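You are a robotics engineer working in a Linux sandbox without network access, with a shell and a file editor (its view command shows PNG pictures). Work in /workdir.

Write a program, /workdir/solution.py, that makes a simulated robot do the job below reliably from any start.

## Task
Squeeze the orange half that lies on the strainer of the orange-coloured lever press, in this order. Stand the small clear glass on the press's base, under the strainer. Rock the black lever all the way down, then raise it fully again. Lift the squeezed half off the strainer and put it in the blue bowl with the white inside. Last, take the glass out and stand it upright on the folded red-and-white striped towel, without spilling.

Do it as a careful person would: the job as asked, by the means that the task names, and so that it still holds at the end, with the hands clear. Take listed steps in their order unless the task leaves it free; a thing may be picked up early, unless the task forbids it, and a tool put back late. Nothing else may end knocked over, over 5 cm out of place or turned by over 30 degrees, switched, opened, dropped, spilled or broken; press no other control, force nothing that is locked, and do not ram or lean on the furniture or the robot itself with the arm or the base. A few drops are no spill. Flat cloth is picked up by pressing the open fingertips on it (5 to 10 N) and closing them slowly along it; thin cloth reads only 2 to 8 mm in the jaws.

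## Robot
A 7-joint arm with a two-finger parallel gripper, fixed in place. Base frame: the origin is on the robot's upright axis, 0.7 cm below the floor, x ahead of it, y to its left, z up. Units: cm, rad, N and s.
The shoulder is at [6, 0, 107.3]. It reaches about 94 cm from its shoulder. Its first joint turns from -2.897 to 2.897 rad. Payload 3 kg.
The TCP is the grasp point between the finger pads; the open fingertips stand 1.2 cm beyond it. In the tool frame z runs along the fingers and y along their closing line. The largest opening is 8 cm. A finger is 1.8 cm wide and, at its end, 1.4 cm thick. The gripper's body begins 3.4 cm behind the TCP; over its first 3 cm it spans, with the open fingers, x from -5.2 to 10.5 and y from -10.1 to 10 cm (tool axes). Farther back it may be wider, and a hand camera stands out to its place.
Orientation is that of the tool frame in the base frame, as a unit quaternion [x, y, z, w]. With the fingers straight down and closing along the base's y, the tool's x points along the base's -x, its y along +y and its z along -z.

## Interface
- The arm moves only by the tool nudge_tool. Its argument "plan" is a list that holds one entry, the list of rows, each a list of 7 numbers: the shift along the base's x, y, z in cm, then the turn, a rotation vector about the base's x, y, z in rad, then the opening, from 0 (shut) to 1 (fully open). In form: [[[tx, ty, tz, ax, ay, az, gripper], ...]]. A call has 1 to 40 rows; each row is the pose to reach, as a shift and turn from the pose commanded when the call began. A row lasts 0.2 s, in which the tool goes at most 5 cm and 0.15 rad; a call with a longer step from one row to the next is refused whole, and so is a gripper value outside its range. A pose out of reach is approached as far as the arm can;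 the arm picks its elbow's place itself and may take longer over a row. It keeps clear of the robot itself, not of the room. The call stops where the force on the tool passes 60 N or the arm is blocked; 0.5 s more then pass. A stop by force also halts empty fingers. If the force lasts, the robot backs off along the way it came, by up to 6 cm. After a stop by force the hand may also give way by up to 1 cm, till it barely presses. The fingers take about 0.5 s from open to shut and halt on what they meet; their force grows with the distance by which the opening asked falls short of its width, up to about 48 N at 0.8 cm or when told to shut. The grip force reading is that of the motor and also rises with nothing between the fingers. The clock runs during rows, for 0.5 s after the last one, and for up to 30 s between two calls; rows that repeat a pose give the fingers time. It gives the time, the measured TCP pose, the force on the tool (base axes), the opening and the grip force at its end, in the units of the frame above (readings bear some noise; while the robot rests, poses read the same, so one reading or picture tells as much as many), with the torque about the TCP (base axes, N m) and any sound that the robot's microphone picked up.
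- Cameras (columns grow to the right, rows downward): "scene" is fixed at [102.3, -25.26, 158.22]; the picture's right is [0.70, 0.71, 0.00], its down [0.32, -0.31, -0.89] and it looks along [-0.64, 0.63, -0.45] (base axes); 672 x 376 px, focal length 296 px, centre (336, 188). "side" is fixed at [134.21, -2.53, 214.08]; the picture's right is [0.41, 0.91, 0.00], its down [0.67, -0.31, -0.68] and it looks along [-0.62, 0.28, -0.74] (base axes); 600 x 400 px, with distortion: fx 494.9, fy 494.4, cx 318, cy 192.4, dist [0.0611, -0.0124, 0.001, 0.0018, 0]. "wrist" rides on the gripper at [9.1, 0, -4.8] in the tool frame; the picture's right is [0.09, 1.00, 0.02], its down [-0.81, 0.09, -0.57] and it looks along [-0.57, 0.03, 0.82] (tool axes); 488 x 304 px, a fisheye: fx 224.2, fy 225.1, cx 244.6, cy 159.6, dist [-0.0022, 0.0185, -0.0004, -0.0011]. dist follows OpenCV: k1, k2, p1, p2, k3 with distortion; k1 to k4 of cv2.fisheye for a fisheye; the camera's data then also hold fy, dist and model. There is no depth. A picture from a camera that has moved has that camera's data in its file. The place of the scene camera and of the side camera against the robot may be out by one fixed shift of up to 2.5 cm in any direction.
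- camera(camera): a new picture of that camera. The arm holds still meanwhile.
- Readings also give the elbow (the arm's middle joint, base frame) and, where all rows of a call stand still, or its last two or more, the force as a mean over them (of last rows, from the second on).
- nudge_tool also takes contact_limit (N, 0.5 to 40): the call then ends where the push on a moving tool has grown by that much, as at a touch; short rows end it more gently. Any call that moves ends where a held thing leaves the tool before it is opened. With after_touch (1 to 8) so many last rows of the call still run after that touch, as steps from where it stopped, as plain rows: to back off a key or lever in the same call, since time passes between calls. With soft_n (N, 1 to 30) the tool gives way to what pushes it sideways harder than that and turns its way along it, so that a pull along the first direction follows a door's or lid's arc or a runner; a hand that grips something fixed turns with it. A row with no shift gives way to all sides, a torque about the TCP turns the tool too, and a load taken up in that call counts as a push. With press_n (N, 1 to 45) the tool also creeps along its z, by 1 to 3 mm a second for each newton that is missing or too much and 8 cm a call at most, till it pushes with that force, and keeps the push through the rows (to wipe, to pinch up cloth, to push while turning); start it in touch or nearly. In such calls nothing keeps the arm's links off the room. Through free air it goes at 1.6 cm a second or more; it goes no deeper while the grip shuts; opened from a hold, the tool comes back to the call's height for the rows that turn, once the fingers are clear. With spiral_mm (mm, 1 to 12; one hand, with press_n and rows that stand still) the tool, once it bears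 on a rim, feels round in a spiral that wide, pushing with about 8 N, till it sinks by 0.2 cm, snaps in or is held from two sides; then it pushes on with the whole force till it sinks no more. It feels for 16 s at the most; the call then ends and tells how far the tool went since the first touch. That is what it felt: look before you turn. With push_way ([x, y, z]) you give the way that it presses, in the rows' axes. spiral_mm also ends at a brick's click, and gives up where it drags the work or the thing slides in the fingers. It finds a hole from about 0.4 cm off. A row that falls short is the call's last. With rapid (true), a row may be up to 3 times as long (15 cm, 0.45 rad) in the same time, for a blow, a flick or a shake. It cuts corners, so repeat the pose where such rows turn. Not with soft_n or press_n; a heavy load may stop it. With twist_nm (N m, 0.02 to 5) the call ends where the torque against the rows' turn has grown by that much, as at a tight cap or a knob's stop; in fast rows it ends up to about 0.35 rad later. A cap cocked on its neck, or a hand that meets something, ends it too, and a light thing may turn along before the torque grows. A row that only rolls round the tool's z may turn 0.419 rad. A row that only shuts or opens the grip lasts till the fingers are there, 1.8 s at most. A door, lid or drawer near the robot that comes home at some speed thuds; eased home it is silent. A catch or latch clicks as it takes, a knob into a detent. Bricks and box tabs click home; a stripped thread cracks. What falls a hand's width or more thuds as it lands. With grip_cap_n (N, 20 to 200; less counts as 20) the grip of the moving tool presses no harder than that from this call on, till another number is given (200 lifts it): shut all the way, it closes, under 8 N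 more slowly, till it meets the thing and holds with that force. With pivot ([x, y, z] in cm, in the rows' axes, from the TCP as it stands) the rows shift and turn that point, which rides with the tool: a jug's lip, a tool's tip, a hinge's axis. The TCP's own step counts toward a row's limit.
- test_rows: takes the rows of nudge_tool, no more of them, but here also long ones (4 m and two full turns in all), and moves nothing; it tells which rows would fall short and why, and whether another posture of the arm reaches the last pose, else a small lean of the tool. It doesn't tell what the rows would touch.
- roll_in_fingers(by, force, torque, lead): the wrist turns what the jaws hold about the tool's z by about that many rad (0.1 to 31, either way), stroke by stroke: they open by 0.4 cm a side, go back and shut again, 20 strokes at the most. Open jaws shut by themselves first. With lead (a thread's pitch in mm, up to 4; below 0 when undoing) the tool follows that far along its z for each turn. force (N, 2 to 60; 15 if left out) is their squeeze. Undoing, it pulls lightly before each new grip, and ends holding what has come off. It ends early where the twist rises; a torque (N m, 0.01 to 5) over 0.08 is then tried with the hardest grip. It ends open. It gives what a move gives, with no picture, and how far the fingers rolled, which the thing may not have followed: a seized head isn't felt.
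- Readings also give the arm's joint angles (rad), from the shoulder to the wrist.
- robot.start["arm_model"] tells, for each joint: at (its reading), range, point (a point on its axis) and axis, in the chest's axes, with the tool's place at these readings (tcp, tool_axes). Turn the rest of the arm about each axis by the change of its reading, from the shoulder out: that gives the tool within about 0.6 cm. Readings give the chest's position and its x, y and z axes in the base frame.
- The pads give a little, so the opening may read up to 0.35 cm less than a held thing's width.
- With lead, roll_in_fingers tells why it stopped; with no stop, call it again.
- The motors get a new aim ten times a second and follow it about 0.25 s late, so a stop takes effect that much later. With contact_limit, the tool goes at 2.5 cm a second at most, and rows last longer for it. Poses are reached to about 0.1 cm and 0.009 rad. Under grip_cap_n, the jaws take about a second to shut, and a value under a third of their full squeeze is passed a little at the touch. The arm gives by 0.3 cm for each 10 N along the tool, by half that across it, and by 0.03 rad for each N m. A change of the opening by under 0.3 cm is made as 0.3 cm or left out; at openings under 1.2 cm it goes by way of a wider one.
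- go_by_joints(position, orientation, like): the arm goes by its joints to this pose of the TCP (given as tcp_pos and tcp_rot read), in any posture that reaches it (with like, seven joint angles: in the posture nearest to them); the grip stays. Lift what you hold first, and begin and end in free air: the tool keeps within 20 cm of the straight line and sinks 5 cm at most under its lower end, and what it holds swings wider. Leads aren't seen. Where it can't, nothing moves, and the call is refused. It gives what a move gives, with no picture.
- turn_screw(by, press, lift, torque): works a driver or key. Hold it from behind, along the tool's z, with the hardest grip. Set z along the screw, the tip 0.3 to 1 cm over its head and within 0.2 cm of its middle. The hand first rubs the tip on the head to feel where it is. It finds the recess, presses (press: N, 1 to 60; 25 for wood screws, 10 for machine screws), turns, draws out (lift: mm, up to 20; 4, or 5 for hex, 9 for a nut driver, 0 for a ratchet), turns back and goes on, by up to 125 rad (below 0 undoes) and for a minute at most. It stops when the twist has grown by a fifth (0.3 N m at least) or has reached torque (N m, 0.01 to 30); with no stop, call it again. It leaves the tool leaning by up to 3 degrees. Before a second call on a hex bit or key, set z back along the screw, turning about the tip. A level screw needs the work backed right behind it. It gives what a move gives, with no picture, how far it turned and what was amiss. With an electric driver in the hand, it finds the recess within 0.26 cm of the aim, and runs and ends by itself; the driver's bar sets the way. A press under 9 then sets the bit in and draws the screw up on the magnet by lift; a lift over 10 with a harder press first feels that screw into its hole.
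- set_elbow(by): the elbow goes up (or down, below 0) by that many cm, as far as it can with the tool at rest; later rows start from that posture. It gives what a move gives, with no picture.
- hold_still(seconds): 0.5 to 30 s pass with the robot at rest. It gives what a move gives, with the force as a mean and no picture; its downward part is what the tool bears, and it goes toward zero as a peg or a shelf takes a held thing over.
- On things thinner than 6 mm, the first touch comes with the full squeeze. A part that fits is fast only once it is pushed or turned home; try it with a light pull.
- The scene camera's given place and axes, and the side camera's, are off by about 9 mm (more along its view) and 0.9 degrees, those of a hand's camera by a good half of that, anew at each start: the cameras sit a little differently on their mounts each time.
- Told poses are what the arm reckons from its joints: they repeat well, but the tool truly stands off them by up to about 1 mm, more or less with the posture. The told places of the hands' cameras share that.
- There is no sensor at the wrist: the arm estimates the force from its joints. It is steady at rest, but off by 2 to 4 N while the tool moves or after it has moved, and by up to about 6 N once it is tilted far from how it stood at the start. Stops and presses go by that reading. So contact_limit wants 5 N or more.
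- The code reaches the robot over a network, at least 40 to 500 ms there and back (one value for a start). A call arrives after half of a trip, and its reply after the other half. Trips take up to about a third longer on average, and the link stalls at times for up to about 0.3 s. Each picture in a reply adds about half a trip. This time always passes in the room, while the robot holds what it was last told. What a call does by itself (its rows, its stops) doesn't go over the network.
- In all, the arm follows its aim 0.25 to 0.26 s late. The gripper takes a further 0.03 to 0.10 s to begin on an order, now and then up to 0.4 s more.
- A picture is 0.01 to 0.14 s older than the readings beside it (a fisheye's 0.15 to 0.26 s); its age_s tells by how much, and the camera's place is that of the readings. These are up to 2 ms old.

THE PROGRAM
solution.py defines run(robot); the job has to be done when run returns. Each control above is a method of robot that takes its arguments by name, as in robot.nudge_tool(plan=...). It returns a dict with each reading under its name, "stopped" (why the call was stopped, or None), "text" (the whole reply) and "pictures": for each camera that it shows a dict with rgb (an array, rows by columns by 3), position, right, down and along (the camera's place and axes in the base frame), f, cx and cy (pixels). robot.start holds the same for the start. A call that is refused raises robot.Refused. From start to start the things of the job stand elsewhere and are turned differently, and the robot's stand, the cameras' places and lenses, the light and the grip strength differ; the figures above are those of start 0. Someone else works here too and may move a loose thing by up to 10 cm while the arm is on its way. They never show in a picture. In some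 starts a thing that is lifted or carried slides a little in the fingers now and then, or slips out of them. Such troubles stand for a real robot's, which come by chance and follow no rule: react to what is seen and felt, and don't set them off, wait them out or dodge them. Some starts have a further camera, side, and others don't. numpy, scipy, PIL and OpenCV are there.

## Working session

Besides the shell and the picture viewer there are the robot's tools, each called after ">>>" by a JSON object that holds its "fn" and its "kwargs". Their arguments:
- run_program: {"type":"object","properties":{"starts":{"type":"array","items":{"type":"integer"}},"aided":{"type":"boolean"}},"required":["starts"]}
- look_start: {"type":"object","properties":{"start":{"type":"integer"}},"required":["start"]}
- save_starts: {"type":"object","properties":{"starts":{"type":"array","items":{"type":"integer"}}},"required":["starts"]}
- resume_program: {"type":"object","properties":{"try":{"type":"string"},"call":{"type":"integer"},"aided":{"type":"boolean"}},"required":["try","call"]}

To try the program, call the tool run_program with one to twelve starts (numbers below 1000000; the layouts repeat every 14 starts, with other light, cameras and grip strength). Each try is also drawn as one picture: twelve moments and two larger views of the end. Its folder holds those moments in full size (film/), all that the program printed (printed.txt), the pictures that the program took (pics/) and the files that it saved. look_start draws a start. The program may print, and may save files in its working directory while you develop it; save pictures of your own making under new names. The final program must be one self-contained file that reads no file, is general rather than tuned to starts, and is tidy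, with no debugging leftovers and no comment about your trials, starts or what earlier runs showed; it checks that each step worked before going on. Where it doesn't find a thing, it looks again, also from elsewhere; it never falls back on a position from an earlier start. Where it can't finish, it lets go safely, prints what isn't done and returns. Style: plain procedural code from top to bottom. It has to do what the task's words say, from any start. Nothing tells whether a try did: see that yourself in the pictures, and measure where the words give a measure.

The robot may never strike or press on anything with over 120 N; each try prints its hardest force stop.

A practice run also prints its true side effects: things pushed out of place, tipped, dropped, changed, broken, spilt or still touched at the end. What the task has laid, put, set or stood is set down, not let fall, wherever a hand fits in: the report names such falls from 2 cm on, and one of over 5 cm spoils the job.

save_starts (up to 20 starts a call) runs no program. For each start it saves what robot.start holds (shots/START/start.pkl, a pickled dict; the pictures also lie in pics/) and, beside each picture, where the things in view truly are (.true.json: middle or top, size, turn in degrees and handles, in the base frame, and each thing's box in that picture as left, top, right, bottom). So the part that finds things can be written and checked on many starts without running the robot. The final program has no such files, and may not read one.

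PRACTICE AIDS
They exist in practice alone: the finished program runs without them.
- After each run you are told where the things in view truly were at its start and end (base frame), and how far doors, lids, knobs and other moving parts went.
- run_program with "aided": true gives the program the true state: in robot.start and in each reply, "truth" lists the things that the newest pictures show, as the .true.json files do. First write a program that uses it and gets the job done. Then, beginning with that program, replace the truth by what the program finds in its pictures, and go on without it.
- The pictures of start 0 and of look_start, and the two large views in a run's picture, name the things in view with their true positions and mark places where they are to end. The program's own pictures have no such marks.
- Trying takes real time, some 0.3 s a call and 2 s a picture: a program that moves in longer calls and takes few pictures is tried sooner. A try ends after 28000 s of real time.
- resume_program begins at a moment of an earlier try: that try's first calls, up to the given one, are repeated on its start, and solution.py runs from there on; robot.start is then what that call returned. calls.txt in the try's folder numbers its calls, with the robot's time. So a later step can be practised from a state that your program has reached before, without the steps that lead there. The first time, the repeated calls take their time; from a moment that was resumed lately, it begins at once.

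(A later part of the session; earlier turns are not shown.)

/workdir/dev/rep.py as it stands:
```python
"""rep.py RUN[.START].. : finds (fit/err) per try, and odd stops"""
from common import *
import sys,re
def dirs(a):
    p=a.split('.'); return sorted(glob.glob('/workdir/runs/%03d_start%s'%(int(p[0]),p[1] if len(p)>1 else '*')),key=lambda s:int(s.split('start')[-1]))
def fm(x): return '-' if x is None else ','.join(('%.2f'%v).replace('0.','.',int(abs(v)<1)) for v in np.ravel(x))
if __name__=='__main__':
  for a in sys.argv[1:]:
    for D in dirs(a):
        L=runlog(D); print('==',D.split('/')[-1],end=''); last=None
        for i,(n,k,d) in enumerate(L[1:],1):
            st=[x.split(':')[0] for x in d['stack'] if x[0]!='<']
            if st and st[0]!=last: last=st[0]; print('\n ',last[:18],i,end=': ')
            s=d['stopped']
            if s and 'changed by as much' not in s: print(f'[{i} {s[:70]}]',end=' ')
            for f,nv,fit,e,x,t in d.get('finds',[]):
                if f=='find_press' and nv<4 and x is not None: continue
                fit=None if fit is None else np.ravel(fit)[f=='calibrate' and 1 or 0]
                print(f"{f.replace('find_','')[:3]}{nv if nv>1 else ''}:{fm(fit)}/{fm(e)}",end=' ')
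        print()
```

```bash
cd /workdir/dev; cat parts/g_task.py
```

```text
# ---------------------------------------------------------------- the glass

def deliver(job, name, ways, tolerance, step):
    """Carry the held thing up to a target, wherever that now is. Gives the rest of the way; None if it slipped out."""
    for _ in range(ATTEMPTS):
        route = onward_route(job, ways(job, job["pose"]))
        if carry(job, route[:3], step) and stayed(job, name, tolerance):
            return route[3:]
        if not holding(job):
            return None
        if glass_slid(job):
            measure_sag(job)
    raise Failure("the %s doesn't stay in one place" % name)


def glass_pose(job, foot, yaw, back=0.0, lift=0.0):
    """The hand round a glass standing at foot, or that far back from it and above it.

    The hand is nearly level with its camera on top, so that the strainer passes between the two.
    """
    tall = job["glass height"]
    height = np.clip(16.0 - job["eye"][0][0], tall - 2.0, tall - 1.2)
    short = max(0.5, RIM_RATIO * tall - 2.65)
    return foot - (short + back) * heading(yaw) + (height + lift) * UP, aim(yaw, 10 * DEG, camera_up=True)


def slants(job, point):
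    """Ways for the level hand to face a point. The wrist clears the counter best at a slant from the left."""
    angles = np.array([-55, -35, -20, 0, 8, 18, 30, 45, 62, 80, 100]) * DEG
    return bearing(job, point) - angles[angles > job["least slant"]]


def carried(job, pose, clearance=1.4):
    """This pose at the height at which the glass just clears the press's base and the towel."""
    return at_height(pose[0], glass_pose(job, job["grate"], 0, lift=clearance + job["sag"])[0][2]), pose[1]


def touch_glass_down(job):
    """Lower the glass, if it is still held, onto what lies under it, and note that place."""
    yaw = facing(job["pose"])
    job["glass"] = onto_ground(job, job["pose"][0] - glass_pose(job, 0, yaw)[0])
    if holding(job):
        feel_toward(job, glass_pose(job, job["glass"], yaw, 0, -2.5), 0.15, 6)


def measure_sag(job):
    """Find by touch how far the glass has slid down in the fingers."""
    touch_glass_down(job)
    job["sag"] = np.clip(job["pose"][0][2] - glass_pose(job, job["glass"], 0, lift=-0.2)[0][2], 0, 2.3)
    job["width"] = job["reading"]["opening"]


def under_strainer(job, pose):
    return apart(pose[0], job["grate"]) < 10


def ways_to_grate(job, gripped):
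    """Options for carrying the glass to the grate. One that hangs too low is set down short of it and taken anew."""
    grate, lifted = job["grate"], carried(job, gripped, 0.7 if under_strainer(job, gripped) else 1.4)
    yaws = azimuth(job["press"][1][:, 1]) - np.arange(-60, 81, 10) * DEG
    return [(back / 20, [lifted, drawn_back(lifted, back), carried(job, glass_pose(job, grate, yaw, 12)),
                         carried(job, glass_pose(job, grate, yaw, 5 * (job["sag"] > 0.7)), 0.7)])
            for yaw in yaws for back in (0, 9) if np.sin(job["least slant"]) < np.sin(bearing(job, grate) - yaw) < 0.93]


def ways_to_towel(job, gripped):
    """Options for carrying the glass from where it was gripped to the towel and leaving it there."""
    clearance, backs = (0.7, (12, 17)) if under_strainer(job, gripped) else (1.4, (0, 9))
    lifted, options = carried(job, gripped, clearance), []
    for yaw, back, (short, nearer) in itertools.product(slants(job, job["towel"]), backs, ((12, 0), (8, 0), (8, 2.5))):
        top = job["towel"] + TOWEL_HEIGHT * UP - nearer * heading(bearing(job, job["towel"]))
        standing = glass_pose(job, top, yaw)
        options.append(((back - short) / 6 + 2 * nearer,
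                        [lifted, carried(job, drawn_back(lifted, back)), carried(job, drawn_back(standing, short)),
                         carried(job, standing, 0.7), drawn_back(standing, 8)]))
    return options


def free_spot(job, near):
    """The nearest spot of bare counter with room to stand the glass."""
    spots = grid(at_height(near, job["counter"]), 20, 1).reshape(-1, 3)
    x, y, _ = to_local(job["press"], spots).T
    room = np.min([outside_base(x, y), to_local(job["room"], spots)[:, 1], apart(spots, job["bowl"]) - BOWL_RADIUS,
                   apart(spots, job["towel"]) - 1.2 * TOWEL_HALF], 0)
    return spots[np.argmin(apart(spots, near) + 10 * np.maximum(4.5 - room, 0))]


def stand_glass_up(job):
    """Take the lying glass near its mouth, swing it upright about the closing line and set it down on a free spot."""
    spot, half, options = free_spot(job, job["glass"]), job["glass height"] / 2, []
    beyond_axis, _, height = glass_pose(job, 0, 0)[0]
    middle = job["glass"] + (RIM_RATIO + FOOT_RATIO) * half * UP
    point = middle + (height - half) * heading(job["mouth"]) - beyond_axis * UP
    for pitch, swing, camera_up in itertools.product(np.arange(4, 65, 10) * DEG, np.linspace(-2, 2, 7), (False, True)):
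        yaw = job["mouth"] + swing
        taken = point, aim(job["mouth"], pitch + np.arctan2(1, RIM_RATIO - FOOT_RATIO), camera_up)
        stood = glass_pose(job, spot, yaw)[0], aim(yaw, pitch, camera_up)
        options.append((abs(swing), [withdrawn(taken, 8), taken, carried(job, taken), carried(job, stood),
                                     shifted(stood, -UP), withdrawn(stood, 7)]))
    route = begin_route(job, options, ignore=("glass",))
    if route is None:
        raise Failure("I can't stand the glass up")
    _, taken, lifted, swung, down, away = route
    if feel_toward(job, taken):
        grip(job, "glass")
    upright = job["held"] and holding(job) and glide(job, [lifted, swung], 1) and holding(job)
    if upright:
        feel_toward(job, down, 0.15, 6)
    open_hand(job)
    glide(job, [away if upright else withdrawn(job["pose"], 8)], 1.2)


def recover_glass(job):
    """Search for the glass, and stand it up if it has toppled."""
    for _ in range(ATTEMPTS):
        search(job, "glass", may_lie=True)
        if job["mouth"] is None:
            return
        print("The glass has toppled; whatever it held is spilt.")
        stand_glass_up(job)
    raise Failure("the glass won't stand")


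def leave_glass(job, way_out):
    """Back off from the glass through these poses and see where it stands. Gives the views of it."""
    views = []
    for pose in way_out:
        glide(job, [pose], 1.2)
        views.append(look(job))
    if len(views) < 2 or not (update(job, "glass", views, 4) or update(job, "glass", views, 13)):
        recover_glass(job)
    return views


def pick_up_glass(job, ways_on):
    """Close in on the glass in short steps, looking at it after each, and grip it. True if it is held."""
    planned, misses = job["glass"], 0
    options = [(penalty, [glass_pose(job, planned, yaw, *step) for step in (APPROACH[0], APPROACH[2], (0, 0))] + poses)
               for yaw in slants(job, planned) for penalty, poses in ways_on(job, glass_pose(job, planned, yaw))]
    route = begin_route(job, options, ignore=("glass",))
    if route is None:
        if job["least slant"] < 0:
            raise Failure("I can't reach the glass")
        job["least slant"] = -70 * DEG
        return False
    yaw = facing(route[0])
    for number, step in enumerate(APPROACH):
        if not feel_toward(job, glass_pose(job, job["glass"], yaw, *step)):
            break
        foot = find_glass(job, [look(job)], job["glass"], 4)
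        if foot is not None and apart(foot, planned) < 1.2:
            job["glass"] = 0.7 * job["glass"] + 0.3 * foot
        elif (misses := misses + 1) > job["false alarms"]:
            break
    else:
        if feel_toward(job, glass_pose(job, job["glass"], yaw)):
            grip(job, "glass")
            if holding(job):
                return True
        open_hand(job)
    leave_glass(job, [glass_pose(job, job["glass"], yaw, *step) for step in APPROACH[min(number, 2)::-1]])
    job["false alarms"] = misses if apart(job["glass"], planned) < 1 else 0
    return False


def set_glass_down(job):
    """Lower the glass till it stands, let go and back off. Gives the views of it."""
    pose = job["pose"]
    touch_glass_down(job)
    if holding(job):
        way_out = [glass_pose(job, job["glass"], facing(pose), *step) for step in APPROACH[2::-1]]
    else:
        # A glass that has slipped out stands somewhere under the hand, so the hand must not sink.
        print("The glass slipped out of the fingers.")
        options = [(-rise - far / 3, [shifted(drawn_back(pose, far * part), rise * UP) for part in (0, 0.6, 1)])
                   for rise in (5, 2.5, 0) for far in (13, 8, 3)]
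        way_out = onward_route(job, options)
    open_hand(job)
    return leave_glass(job, way_out)


def stand_glass_under_strainer(job):
    if not pick_up_glass(job, ways_to_grate):
        return False
    rest = deliver(job, "grate", ways_to_grate, 0.7, 0.7)
    if rest:
        feel_toward(job, rest[0])
    set_glass_down(job)
    return apart(job["glass"], job["grate"]) < 1.3


def stand_glass_on_towel(job):
    if not pick_up_glass(job, ways_to_towel):
        return False
    for _ in range(2):
        rest = deliver(job, "towel", ways_to_towel, 1.5, 0.7)
        if not rest or not feel_toward(job, rest[0]) or over_stripes(job):
            break
    if not update(job, "towel", set_glass_down(job), 25):
        search(job, "towel")
    return apart(job["glass"], job["towel"]) < TOWEL_HALF - 3


# ---------------------------------------------------------------- the lever

def lever_poses(job, angles, pitches):
    """The pads' middle on the handle at these angles of the lever; pitches are the hand's at the bottom and the top."""
    press, radius = job["press"], LEVER_LENGTH - 3.0
    poses = [(to_world(press, HINGE + radius * np.array([0, -np.cos(angle), np.sin(angle)])),
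              aim(azimuth(press[1][:, 1]), np.interp(angle, [0, LEVER_UP], pitches))) for angle in angles]
    return [withdrawn(pose, PAD_MIDDLE) for pose in poses]


def lever_angle(job):
    _, y, z = to_local(job["press"], withdrawn(job["pose"], -PAD_MIDDLE)[0]) - HINGE
    return np.arctan2(z, -y)


def on_handle(job):
    return abs(job["reading"]["opening"] - HANDLE_WIDTH) < 0.6


def press_lever_home(job, pitches):
    """Swing the gripped lever down, then press on bit by bit till it no longer follows. Gives the last angle asked."""
    asked, step = 4 * DEG, 0.5 * DEG
    follow(job, lever_poses(job, np.r_[np.linspace(lever_angle(job), asked, 8), asked], pitches))
    lag = lever_angle(job) - asked
    while asked > -4 * DEG and not job["reading"]["stopped"] and on_handle(job):
        before = lever_angle(job)
        origin, goal = lever_poses(job, [asked, asked - step], pitches)
        follow(job, [goal] * 2, origin)
        asked -= step
        if max(asked + lag + 1.6 * step, before - 0.5 * step) < lever_angle(job) < LEVER_DOWN:
            break
    return lever_angle(job) if job["reading"]["stopped"] else asked


def glass_strayed(job):
    """True if the glass shows away from the grate."""
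    foot = find_glass(job, [look(job)], job["grate"], 12)
    return foot is not None and apart(foot, job["grate"]) > 4


def rock_lever(job):
    if apart(job["glass"], job["grate"]) > 1.3 and not stand_glass_under_strainer(job):
        return False
    options = []
    for bottom, top in itertools.product(np.arange(45, 91, 7.5) * DEG, np.arange(30, 101, 10) * DEG):
        poses = lever_poses(job, np.linspace(LEVER_UP, -4 * DEG, 6), (bottom, top))
        options.append((abs(top - bottom - 20 * DEG) + 2 * max(0, 65 * DEG - bottom), [withdrawn(poses[0], 8)] + poses))
    route = begin_route(job, options, ignore=("lever",))
    if route is None:
        raise Failure("I can't reach the lever")
    pitches = [np.arctan2(-axes[2, 2], -axes[2, 0]) for _, axes in (route[-1], route[1])]
    done = strayed = False
    if feel_toward(job, route[1]):
        grip(job, "lever")
    if on_handle(job):
        asked = 12 * DEG
        follow(job, lever_poses(job, np.linspace(LEVER_UP, asked, 32), pitches))
        strayed = not job["false alarms"] and glass_strayed(job)
        if not strayed:
            asked = press_lever_home(job, pitches)
            note(job, job["robot"].hold_still(seconds=2))
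        if not on_handle(job):
            # Fingers that have slid past the handle would hook under it on the way up.
            open_hand(job)
        bottom = lever_angle(job)
        poses = lever_poses(job, np.linspace(asked, min(bottom, 0) + LEVER_UP - 0.8 * DEG, 40), pitches)
        done = follow(job, poses, poses[0]) and bottom < LEVER_DOWN and on_handle(job)
    open_hand(job)
    glide(job, route[:1])
    if not done:
        search(job, "grate")
        recover_glass(job)
        job["false alarms"] += strayed and apart(job["glass"], job["grate"]) < 1.3
    return done


# ---------------------------------------------------------------- the orange

def on_strainer(job):
    return job["orange"][2] > job["counter"] + 10


def face_up(job):
    return job["bulge"][2] < 0


def ways_to_orange(job):
    """Options for reaching the orange: from the front under the plunger, else from above and across its tilt."""
    orange, options = job["orange"], []
    if on_strainer(job):
        ahead = azimuth(job["press"][1][:, 1])
        for swing, pitch in itertools.product(np.array([0, -18, 18, -36, 36]) * DEG, np.array([45, 38]) * DEG):
            over = at_height(orange, job["grate"][2] + RING_TOP + 3.3), aim(ahead + swing, pitch)
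            options.append((abs(swing) + 5 * abs(pitch - 45 * DEG),
                            [drawn_back(over, 11), over, shifted(over, -1.3 * UP)]))
    else:
        for swing, pitch in itertools.product(np.arange(-105, 106, 15) * DEG, np.array([90, 78, 66, 58]) * DEG):
            down = orange + 2.6 * UP, aim(bearing(job, orange) + swing, pitch)
            options.append((abs(swing) / 2 + 3 * abs(pitch - 72 * DEG) + 3 * abs(job["bulge"] @ down[1][:, 1]),
                            [withdrawn(down, back) for back in (13, 4.5, 0)]))
    return options


def ways_to_bowl(job, gripped):
    """Options for carrying the orange into the bowl and coming out: low if possible, straight or round the press."""
    bowl, options = job["bowl"], []
    low = at_height(gripped[0], bowl[2] + 11.5), gripped[1]
    corner = to_world(job["press"], [12, -16, 14]), gripped[1]
    for swing, pitch in itertools.product(np.array([0, -20, 20, -40, 40, -65]) * DEG, np.arange(40, 89, 8) * DEG):
        height = max(np.interp(pitch / DEG, [40, 48, 56], [6.1, 4.7, 3.7]), 4.4 * face_up(job))
        down, clear, over = ((bowl + z * UP, aim(bearing(job, bowl) + swing, pitch)) for z in (height, height + 2, 11))
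        near, high = drawn_back(over, 6), shifted(drawn_back(over, 6), 6 * UP)
        penalty = abs(swing) + 20 * max(0, 56 * DEG - pitch) + 4 * abs(pitch - 64 * DEG)
        options += [(penalty + extra, [via, before, over, down, clear, over, high])
                    for extra, via, before in ((0, low, near), (2.5, gripped, high), (3.5, corner, high))]
    return options


def lose_orange(job):
    """Get clear of an orange that isn't in the fingers and see where it lies."""
    print("The orange half slipped out of the fingers.")
    job["orange"] = onto_ground(job, job["pose"][0])
    if apart(job["pose"][0], job["grate"]) < 10:
        glide(job, [shifted(job["pose"], 0.5 * UP), shifted(drawn_back(job["pose"], 9), 2 * UP)], 1)
    open_hand(job, 4)
    glide(job, [shifted(job["pose"], max(0, job["counter"] + 15 - job["pose"][0][2]) * UP)])
    open_hand(job)
    search(job, "orange")


def rest_orange_on_ring(job):
    """Shift the half onto the front of the ring and bring the open fingers to its rim. False if it slipped out.

    In the strainer the fingers reach only the dome's slope, which is a poor hold to carry it by.
    """
    start = job["pose"]
    grip(job, "orange")
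    if not holding(job) or not carry(job, [shifted(drawn_back(start, back), 1.2 * UP) for back in (0, 3.6)], 0.7):
        return False
    feel_toward(job, shifted(drawn_back(start, 3.6), 0.65 * UP), 0.15, 6)
    open_hand(job)
    feel_toward(job, shifted(drawn_back(start, 4.2), -0.55 * UP), 0.15, 6)
    return True


def pick_up_orange(job):
    """True if the half is held, clear of where it lay."""
    seat = to_world(job["press"], SEAT)
    seated = on_strainer(job) and apart(job["orange"], seat) < 1.8
    planned = job["orange"] = seat if seated else job["orange"]
    route = begin_route(job, ways_to_orange(job))
    if route is None:
        raise Failure("I can't reach the orange half")
    before, over, down = route
    if not on_strainer(job) and not update(job, "orange", [look(job)], 3):
        search(job, "orange")
        return False
    if apart(job["orange"], planned) > 0.4 + 0.2 * job["false alarms"]:
        job["false alarms"] += 1
        return False
    feel_toward(job, over)
    if not feel_toward(job, down if face_up(job) else shifted(down, -1.2 * UP), 0.15, 6):
        glide(job, [shifted(job["pose"], 0.1 * UP)], 0.5)
    if seated and not rest_orange_on_ring(job):
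        return False
    grip(job, "orange")
    return carry(job, [(at_height(job["pose"][0], over[0][2]), over[1]), before], 1.2)


def lay_orange_down(job, down, clear, *way_out):
    """Fingers that spread deep in the bowl can wedge in it, so they open only as far as needed, and give way to it."""
    feel_toward(job, down, 0.3, 6)
    wanted = 2 * ORANGE_RADIUS + 0.4 if face_up(job) else job["reading"]["opening"] + 0.55
    opening = open_hand(job, wanted)
    if opening < wanted - 0.2:
        open_hand(job, opening - 0.4)
    glide(job, [clear], 0.7)
    open_hand(job)
    glide(job, list(way_out), 1.5)
    job["orange"] = job["bowl"]
    if not update(job, "orange", [look(job)], 5):
        search(job, "orange")


def put_orange_in_bowl(job):
    rest = pick_up_orange(job) and deliver(job, "bowl", ways_to_bowl, 0.6, 1.8)
    if rest:
        lay_orange_down(job, *rest)
    elif job["held"]:
        lose_orange(job)
    return apart(job["orange"], job["bowl"]) < BOWL_RADIUS - 2


# ---------------------------------------------------------------- the job

def let_go_safely(job):
    """Set down what is held right where it is, and draw the hand back from it."""
    if job["held"]:
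        if job["held"] != "lever" and holding(job):
            feel_toward(job, (at_height(job["pose"][0], job["counter"] + 2), job["pose"][1]), 0.3, 6)
        open_hand(job, job["reading"]["opening"] + 1.2)
        glide(job, [withdrawn(job["pose"], 8)], 1)


def run(robot):
    start = robot.start
    model = start["arm_model"]
    low, high = np.array(model["range"], float).T
    low[3] = STRAIGHT_ELBOW
    job = {"robot": robot, "shoulder": np.add(start["chest position"], model["point"][0]), "low": low, "high": high,
           "grip": 1.0, "held": None, "mount": np.zeros(6), "counter": USUAL_COUNTER, "glass height": GLASS_HEIGHT,
           "sag": 0.0, "least slant": 11.5 * DEG, "bulge": UP, "chance": np.random.default_rng(0), "afield": 0}
    note(job, start)
    position, axes = camera_frame(start["pictures"]["wrist"])
    job["eye"] = to_local(job["pose"], position), job["pose"][1].T @ axes
    steps = [(first_look, "finding the press"), (survey, "finding the other things"),
             (stand_glass_under_strainer, "standing the glass under the strainer"), (rock_lever, "rocking the lever"),
             (put_orange_in_bowl, "putting the orange half in the bowl"),
             (stand_glass_on_towel, "standing the glass on the towel")]
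    for number, (step, _) in enumerate(steps):
        job["false alarms"] = 0
        try:
            if not any(step(job) for _ in range(ATTEMPTS)):
                raise Failure("it didn't work in %d attempts" % ATTEMPTS)
        except (Failure, robot.Refused) as trouble:
            print(f"Stopped: {trouble}. Not done: {', '.join(name for _, name in steps[number:])}.")
            let_go_safely(job)
            return
    print("Done.")
```

```bash
cd /workdir/dev; export OMP_NUM_THREADS=1 OPENBLAS_NUM_THREADS=1; cat show.py; cat t43.py; ls ../runs | tail -5; python t43.py glass 39 | tail -30
```

```text
from common import *
import sys
from scipy.spatial.transform import Rotation as Rot
if __name__=='__main__':
  L=runlog(sys.argv[1]); a,b=(int(sys.argv[2]),int(sys.argv[3])) if len(sys.argv)>3 else (0,999)
  if a<0: a+=len(L)
  if b<0: b+=len(L)
  for i,(n,k,d) in enumerate(L):
    if not(a<=i<=b) or i==0: continue
    d['stack']=[x for x in d['stack'] if x[0]!='<']
    P=d['job'].get('press') or (np.zeros(3),np.eye(3)); s='>'.join(x.split(':')[0][:9]+(':'+x.split(':')[1] if j==len(d['stack'][:2])-1 or j==0 else '') for j,x in enumerate(d['stack'][:2]))
    if 'tcp_pos' in d:
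        R=P[1].T@Rot.from_quat(d['tcp_rot']).as_matrix()
        print(i,s,n[:2],'p',np.round((d['tcp_pos']-P[0])@P[1],1),'yp',round(np.degrees(np.arctan2(-R[0,2],R[1,2]))),round(np.degrees(np.arcsin(-R[2,2]))),'F',np.round(np.array(d['ft_force'])@P[1]).astype(int),'o',d['opening'],(d['stopped'] or '').replace('the force on the tool changed by as much as was asked','TOUCH').split('; the comm')[0][8:150],*[l for l in d['text'].split('\n') if 'heard' in l])
    else:
        print(i,s,n[:3],k.get('camera',''),d['stopped'] or '',*[f"{t['name'][:6]}{np.round((t['centre']-P[0])@P[1],1)}t{t['tilt']}" for t in d.get('truth') or [] if t['name'] in('juice glass','orange half')],*[f"lev {t['now']}" for t in d.get('truth') or [] if 'lever' in t['name'] and t['now']!=-62])
from common import *
import sys
from rep import dirs
name=sys.argv[1]
for a in sys.argv[2:]:
  for D in dirs(a):
    L=runlog(D); last=None; print('==',D[-11:])
    for i,(n,k,d) in enumerate(L):
        for t in d.get('truth') or []:
            if name in t['name']:
                c=np.array(t.get('centre',t.get('top')))
                if last is None or np.linalg.norm(c-last)>.3: print(i,c,{x:t[x] for x in t if x in('turn','tilt')}); last=c
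038_start21
038_start23
038_start26
038_start31
039_start9890
== 9_start9890
0 [29.4 27.6 94.5] {'tilt': 87}
25 [29.7 27.4 99.1] {'tilt': 3}
26 [29.6 27.5 96.1] {'tilt': 3}
57 [29.6 27.4 99.5] {'tilt': 0}
58 [49.6 30.4 99.4] {'tilt': 0}
60 [61.6 30.2 98.7] {'tilt': 0}
61 [61.6 30.3 98. ] {'tilt': 0}
108 [57.1 24.6 98. ] {'tilt': 0}
113 [69.3 18.5 94.5] {'tilt': 86}
```

```bash
cd /workdir/dev; export OMP_NUM_THREADS=1 OPENBLAS_NUM_THREADS=1; python show.py 39.9890 60 115 | cut -c1-220
```

```text
60 feel_towa:354>glide:347 nu p [-0.4 -0.3  7.9] yp -60 10 F [-3  1  2] o 5.76 
61 set_glass:1155>touch_gla:1029 nu p [-0.4 -0.2  7.2] yp -60 10 F [-3  1  5] o 5.76 in row 8: TOUCH
62 set_glass:1155>touch_gla:1029 nu p [-0.4 -0.2  7.2] yp -60 10 F [-3  1  4] o 5.76 in row 4: TOUCH
63 set_glass:1164>open_hand:365 nu p [-0.4 -0.2  7.2] yp -60 10 F [-3  1  4] o 7.96 
64 set_glass:1165>leave_gla:1114 nu p [-6.1 -3.5  7.7] yp -60 10 F [-2  2  2] o 7.96 
65 set_glass:1165>leave_gla:1115 cam wrist  juice [0.1 0.2 4.2]t0 orange[ 0.1  0.2 14.9]t0
66 set_glass:1165>leave_gla:1114 nu p [-9.1 -5.2 12.2] yp -60 10 F [0 2 4] o 7.96 
67 set_glass:1165>leave_gla:1115 cam wrist  juice [0.1 0.2 4.2]t0 orange[ 0.1  0.2 14.9]t0
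68 set_glass:1165>leave_gla:1114 nu p [-10.8  -6.3  19.2] yp -60 10 F [-3  1  2] o 7.96 
69 set_glass:1165>leave_gla:1115 cam wrist  juice [0.1 0.2 4.2]t0 orange[ 0.1  0.2 14.9]t0
70 begin_rou:403>travel:394 go p [  8.3 -17.3  20.4] yp -87 6 F [-4  2  4] o 7.96 
71 begin_rou:403>travel:394 go p [ 13.7 -23.6  37.1] yp -111 29 F [-4  0  1] o 7.96 
72 begin_rou:403>travel:394 go p [  7.7 -24.6  52. ] yp -76 60 F [0 0 1] o 7.96 
73 begin_rou:403>travel:394 go p [-0.  -6.9 49.4] yp 0 70 F [ 1 -1  1] o 7.96 
74 begin_rou:403>glide:347 nu p [-0.  -6.9 49.4] yp 0 70 F [ 1 -1  1] o 7.96 
75 feel_towa:354>glide:347 nu p [-0.  -4.2 41.8] yp -1 70 F [0 1 1] o 7.96 
76 grip:371>follow:330 nu p [ 0.1 -4.2 41.8] yp 0 70 F [2 2 2] o 2.59 
77 follow:330 nu p [  0.2 -17.   25.5] yp 0 67 F [ 6  6 12] o 2.59 
78 glass_str:1226>look:522 cam wrist  juice [0.1 0.2 4.2]t0 orange[ 0.1  0.2 14.9]t0 lev -13.8
79 press_lev:1212>follow:330 nu p [  0.2 -17.7  21.4] yp 0 68 F [10  3 14] o 2.59 
80 press_lev:1217>follow:330 nu p [  0.2 -17.7  21.2] yp 0 68 F [13  3 16] o 2.59 
81 press_lev:1217>follow:330 nu p [  0.2 -17.7  21. ] yp 0 68 F [13  3 15] o 2.59 
82 press_lev:1217>follow:330 nu p [  0.2 -17.7  20.8] yp 0 68 F [11  2 15] o 2.59 
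83 press_lev:1217>follow:330 nu p [  0.2 -17.7  20.5] yp 0 68 F [ 9  0 14] o 2.57  heard: thud
84 press_lev:1217>follow:330 nu p [  0.2 -17.7  20.3] yp 0 68 F [10  1 14] o 2.57 
85 press_lev:1217>follow:330 nu p [  0.2 -17.7  20.1] yp 0 68 F [12  2 14] o 2.57 
86 press_lev:1217>follow:330 nu p [  0.2 -17.7  19.9] yp 0 68 F [11  3 15] o 2.57 
87 press_lev:1217>follow:330 nu p [  0.2 -17.7  19.7] yp -1 68 F [11  3 15] o 2.57 
88 press_lev:1217>follow:330 nu p [  0.2 -17.7  19.5] yp -1 68 F [12  3 17] o 2.57 
89 press_lev:1217>follow:330 nu p [  0.2 -17.7  19.4] yp 0 68 F [10  3 19] o 2.57 
90 press_lev:1217>follow:330 nu p [  0.2 -17.7  19.4] yp 0 68 F [ 9  3 22] o 2.57 
91  ho p [  0.2 -17.7  19.3] yp -1 68 F [ 9  3 22] o 2.57 
92 follow:330 nu p [ 0.1 -4.9 41.2] yp 0 71 F [8 2 7] o 2.59 
93 open_hand:365>follow:330 nu p [ 0.1 -4.8 41.2] yp 0 71 F [-2  0  0] o 8.0 
94 glide:347>follow:330 nu p [-0.3 -6.8 49.1] yp 1 70 F [-1  0 -1] o 8.0 
95 pick_up_o:1340>begin_rou:403 go p [-0.8 -9.2 51. ] yp 19 46 F [-1  1  2] o 8.0 
96 pick_up_o:1340>begin_rou:403 go p [ 10.  -13.1  44.2] yp 5 43 F [0 3 2] o 8.0 
97 pick_up_o:1340>begin_rou:403 go p [  0.1 -10.7  17.2] yp 0 45 F [-1  2  1] o 8.0 
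98 pick_up_o:1340>begin_rou:403 nu p [ -0.1 -10.6  17.1] yp 0 45 F [1 0 2] o 8.0 
99 pick_up_o:1350>feel_towa:354 nu p [ 0.   0.4 17.2] yp 0 45 F [-1 -1  0] o 8.0 
100 pick_up_o:1351>feel_towa:354 nu p [ 0.   0.3 15.4] yp 0 45 F [0 0 2] o 8.0 in row 15: TOUCH
101 pick_up_o:1351>feel_towa:354 nu p [ 0.   0.3 15.4] yp 0 45 F [-1  0  2] o 8.0 in row 4: TOUCH
102 pick_up_o:1352>glide:347 nu p [ 0.   0.3 15.4] yp 0 45 F [-2  0  0] o 8.0 
103 pick_up_o:1353>rest_oran:1326 nu p [ 0.   0.3 15.4] yp 0 45 F [-1  1  1] o 6.29 
104 pick_up_o:1353>rest_oran:1327 nu p [ 0.   0.3 16.7] yp 0 45 F [-2  1 -2] o 6.29 
105 pick_up_o:1353>rest_oran:1327 nu p [ 0.1 -3.3 16.6] yp 0 45 F [-1  3  0] o 6.29 
106 pick_up_o:1353>rest_oran:1329 nu p [-0.  -3.4 16.1] yp 0 45 F [1 1 1] o 6.29 
107 pick_up_o:1353>rest_oran:1330 nu p [-0.  -3.3 16.1] yp 1 45 F [-1  3  1] o 8.0 
108 pick_up_o:1353>rest_oran:1331 nu p [ 0.1 -4.  14.9] yp 0 45 F [1 1 1] o 8.0 
109 pick_up_o:1355>grip:371 nu p [ 0.1 -4.  14.9] yp 0 45 F [0 1 1] o 6.7 
110 pick_up_o:1356>carry:430 nu p [ 0.  -3.9 17.1] yp 0 45 F [ 0 -1 -1] o 6.7 
111 pick_up_o:1356>carry:430 nu p [  0.1 -10.7  17.2] yp 0 45 F [-1  3  1] o 6.7 
112 deliver:993>carry:430 nu p [  0.  -10.6   9.5] yp 0 45 F [-3  1  3] o 6.7 
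113 deliver:993>carry:430 nu p [21.2 -8.9  9. ] yp -27 64 F [-2  1  0] o 6.66 
114 deliver:993>carry:430 nu p [24.1 -3.5  9. ] yp -28 64 F [ 0 -1  0] o 6.66 
115 deliver:993>stayed:935 cam wrist  juice [12.7 -6.   0.7]t86 orange[24.1 -3.   9.2]t12
```

```bash
cd /workdir/dev; export OMP_NUM_THREADS=1 OPENBLAS_NUM_THREADS=1
cat ed.py exp.py; cat parts/c_move.py; grep -n "" ../runs/039_start9890/calls.txt | sed -n '1,4p;105,116p;183,195p' | cut -c1-150; ls ../runs/039_start9890
```

```text
import re
def put(file,name,text):
    """replace top-level def `name` in parts/file by text"""
    f='/workdir/dev/parts/'+file.replace('.py','')+'.py'; s=open(f).read()
    m=re.search(r'^def '+name+r'\(.*?(?=^\n\n(?:def |# ---|class )|\Z)',s,re.S|re.M)
    assert m,name
    text=text.strip('\n')
    s=s[:m.start()]+text+'\n'+s[m.end():] if text else s[:m.start()-2]+s[m.end():]
    open(f,'w').write(s)
def sub(file,a,b):
    f='/workdir/dev/parts/'+file.replace('.py','')+'.py'; s=open(f).read(); assert s.count(a)==1,(s.count(a),a); open(f,'w').write(s.replace(a,b))
def add(file,text):
    open('/workdir/dev/parts/'+file.replace('.py','')+'.py','a').write('\n\n'+text.strip('\n')+'\n')
import sys; sys.path.insert(0,'/workdir/dev')
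from common import *
import sol as S, harness
from sol import *
def setup(robot,run,i):
    L=runlog(run); job=jobat(S,L,i); r=harness.Rec(robot); job['robot']=r; job['held']=None; job['grate']=job['press'][0]; job['false alarms']=0; note(job,robot.start); return job,r
def st(job,tag=''):
    d=job['reading']; print(tag,'t',d['t'],to_local(job['press'],job['pose'][0]).round(2),'o',d['opening'],d['grasp_force'],'F',(np.array(d['ft_force'])@job['press'][1]).round(),(d['stopped'] or '')[:45])
def tr(job,r,n='orange half'):
    r.camera(camera='wrist'); t=r.T[n]; print('   ',n,to_local(job['press'],np.array(t['centre'])).round(2),'tool',to_local(job['pose'],np.array(t['centre'])).round(2),'tilt',t['tilt'])
def done(r): pickle.dump(r.log,open('log.pkl','wb'))


# ---------------------------------------------------------------- moving

def note(job, reading):
    job["reading"] = reading
    job["pose"] = np.array(reading["tcp_pos"], float), Rotation.from_quat(reading["tcp_rot"]).as_matrix()
    job["posture"] = np.array(reading["joint angles"], float)


def follow(job, poses, origin=None, **limits):
    """One row for each pose, counted from origin or else from where the tool is. True unless the call was stopped."""
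    origin = origin or job["pose"]
    for begin in range(0, len(poses), 40):
        batch = poses[begin:begin + 40]
        rows = [np.r_[position - origin[0], Rotation.from_matrix(axes @ origin[1].T).as_rotvec(), job["grip"]].tolist()
                for position, axes in batch]
        note(job, job["robot"].nudge_tool(plan=[rows], **limits))
        if job["reading"]["stopped"]:
            return False
        origin = batch[-1]
    return True


def glide(job, goals, step=2.5, **limits):
    """Straight lines through the goal poses, eased at both ends, at up to `step` cm a row."""
    poses = []
    for start, goal in zip([job["pose"]] + goals, goals):
        shift = goal[0] - start[0]
        twist = Rotation.from_matrix(goal[1] @ start[1].T).as_rotvec()
        count = 1 + int(max(np.linalg.norm(shift) / step, np.linalg.norm(twist) / 0.1))
        pace = np.convolve(np.ones(count), np.ones(3 if step > 1 else 1))
        for part in np.cumsum(pace) / pace.sum():
            poses.append((start[0] + part * shift, Rotation.from_rotvec(part * twist).as_matrix() @ start[1]))
    return follow(job, poses + poses[-1:], **limits)


def feel_toward(job, goal, step=0.5, limit=7):
    """Move to the goal but stop at a touch. True if it got there. A stop counts as a touch only if it repeats."""
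    for attempt in range(5):
        before = job["pose"][0]
        if glide(job, [goal], step, contact_limit=limit) or np.linalg.norm(job["pose"][0] - goal[0]) < 0.15:
            return True
        if attempt and np.linalg.norm(job["pose"][0] - before) < 0.3:
            break
        step, limit = min(step, 0.25), 5
    return False


def open_hand(job, width=FULL_OPENING):
    """Gives the opening reached."""
    job["grip"], job["held"], job["sag"] = min(width / FULL_OPENING, 1.0), None, 0.0
    follow(job, [job["pose"]] * 6)
    return job["reading"]["opening"]


def grip(job, name):
    job["grip"], job["held"] = 0.0, name
    follow(job, [job["pose"]] * 6, grip_cap_n=GRIP_FORCE[name])
    job["width"] = job["reading"]["opening"]


def turn_joints(job, posture):
    """Go evenly to this posture. True if it got there."""
    robot = job["robot"]
    count = int(np.abs(posture - job["posture"]).max() / 0.9 + 0.95)
    stops = np.linspace(job["posture"], posture, count + 1)[1:]
    for like, position, axes in zip(stops, *tool_poses(job, stops)):
        try:
            note(job, robot.go_by_joints(position=position.tolist(), like=like.tolist(),
                                         orientation=Rotation.from_matrix(axes).as_quat().tolist()))
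        except robot.Refused:
            follow(job, list(zip(*tool_poses(job, np.linspace(job["posture"], like, 36)))))
        if job["reading"]["stopped"]:
            return False
    return True


def travel(job, posture):
    """Take the empty hand through free air to another posture. True if it got there."""
    way = free_way(job, posture)
    return way is not None and all(turn_joints(job, goal) for goal in way)


def begin_route(job, options, ignore=(), least_gap=-0.3):
    """Choose the best option and bring the empty hand to its first pose. Gives the option's poses, or None."""
    for allowance in (0, 0, 0.9, 0.9):
        choice = options and best_route(job, options, ignore, least_gap=least_gap - allowance)
        if choice:
            poses, posture = choice
            if travel(job, posture) and glide(job, poses[:1], 1):
                return poses
            options = [option for option in options if not np.allclose(option[1][0][1], poses[0][1])]
    return None


def onward_route(job, options):
    """The poses of the best option for going on from here with something in the hand."""
    for least_gap in (-0.3, -1.2):
        choice = best_route(job, options, ("glass" if job["held"] == "glass" else "bowl",), True, least_gap)
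        if choice:
            return choice[0]
    raise Failure("I find no way to carry the %s on" % job["held"])


def holding(job):
    return job["reading"]["opening"] > HELD_WIDTH


def glass_slid(job):
    """The glass tapers and has facets, so it can't move in the fingers without changing their opening."""
    return job["held"] == "glass" and abs(job["reading"]["opening"] - job["width"]) > 0.025


def carry(job, goals, step):
    """Glide with something in the hand. False if it has slipped out, or if it is the glass and has slid."""
    for goal in goals:
        if np.linalg.norm(goal[0] - job["pose"][0]) > 0.2 and not glide(job, [goal], step):
            note(job, job["robot"].hold_still(seconds=1))
            if holding(job):
                feel_toward(job, goal)
        if not holding(job) or glass_slid(job):
            return False
    return True
1:1 3.3 s nudge_tool
2:2 5.1 s go_by_joints
3:3 5.3 s camera
4:4 7.2 s go_by_joints
105:105 182.7 s nudge_tool
106:106 184.0 s nudge_tool
107:107 186.1 s nudge_tool
108:108 188.6 s nudge_tool
109:109 191.5 s go_by_joints
110:110 193.2 s go_by_joints
111:111 195.0 s go_by_joints
112:112 196.3 s nudge_tool
113:113 196.5 s camera
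114:114 198.7 s go_by_joints
115:115 199.8 s nudge_tool
116:116 200.0 s camera
183:183 339.9 s nudge_tool
184:184 342.0 s nudge_tool
185:185 343.7 s nudge_tool
186:186 345.9 s nudge_tool
187:187 348.8 s nudge_tool
188:188 350.9 s nudge_tool
189:189 352.6 s nudge_tool
190:190 355.1 s nudge_tool
191:191 357.8 s nudge_tool
192:192 361.5 s nudge_tool
193:193 363.6 s nudge_tool
194:194 363.9 s camera
195:195 365.9 s nudge_tool
calls.txt
film
film.png
log.pkl
pics
printed.txt
solution.py
```

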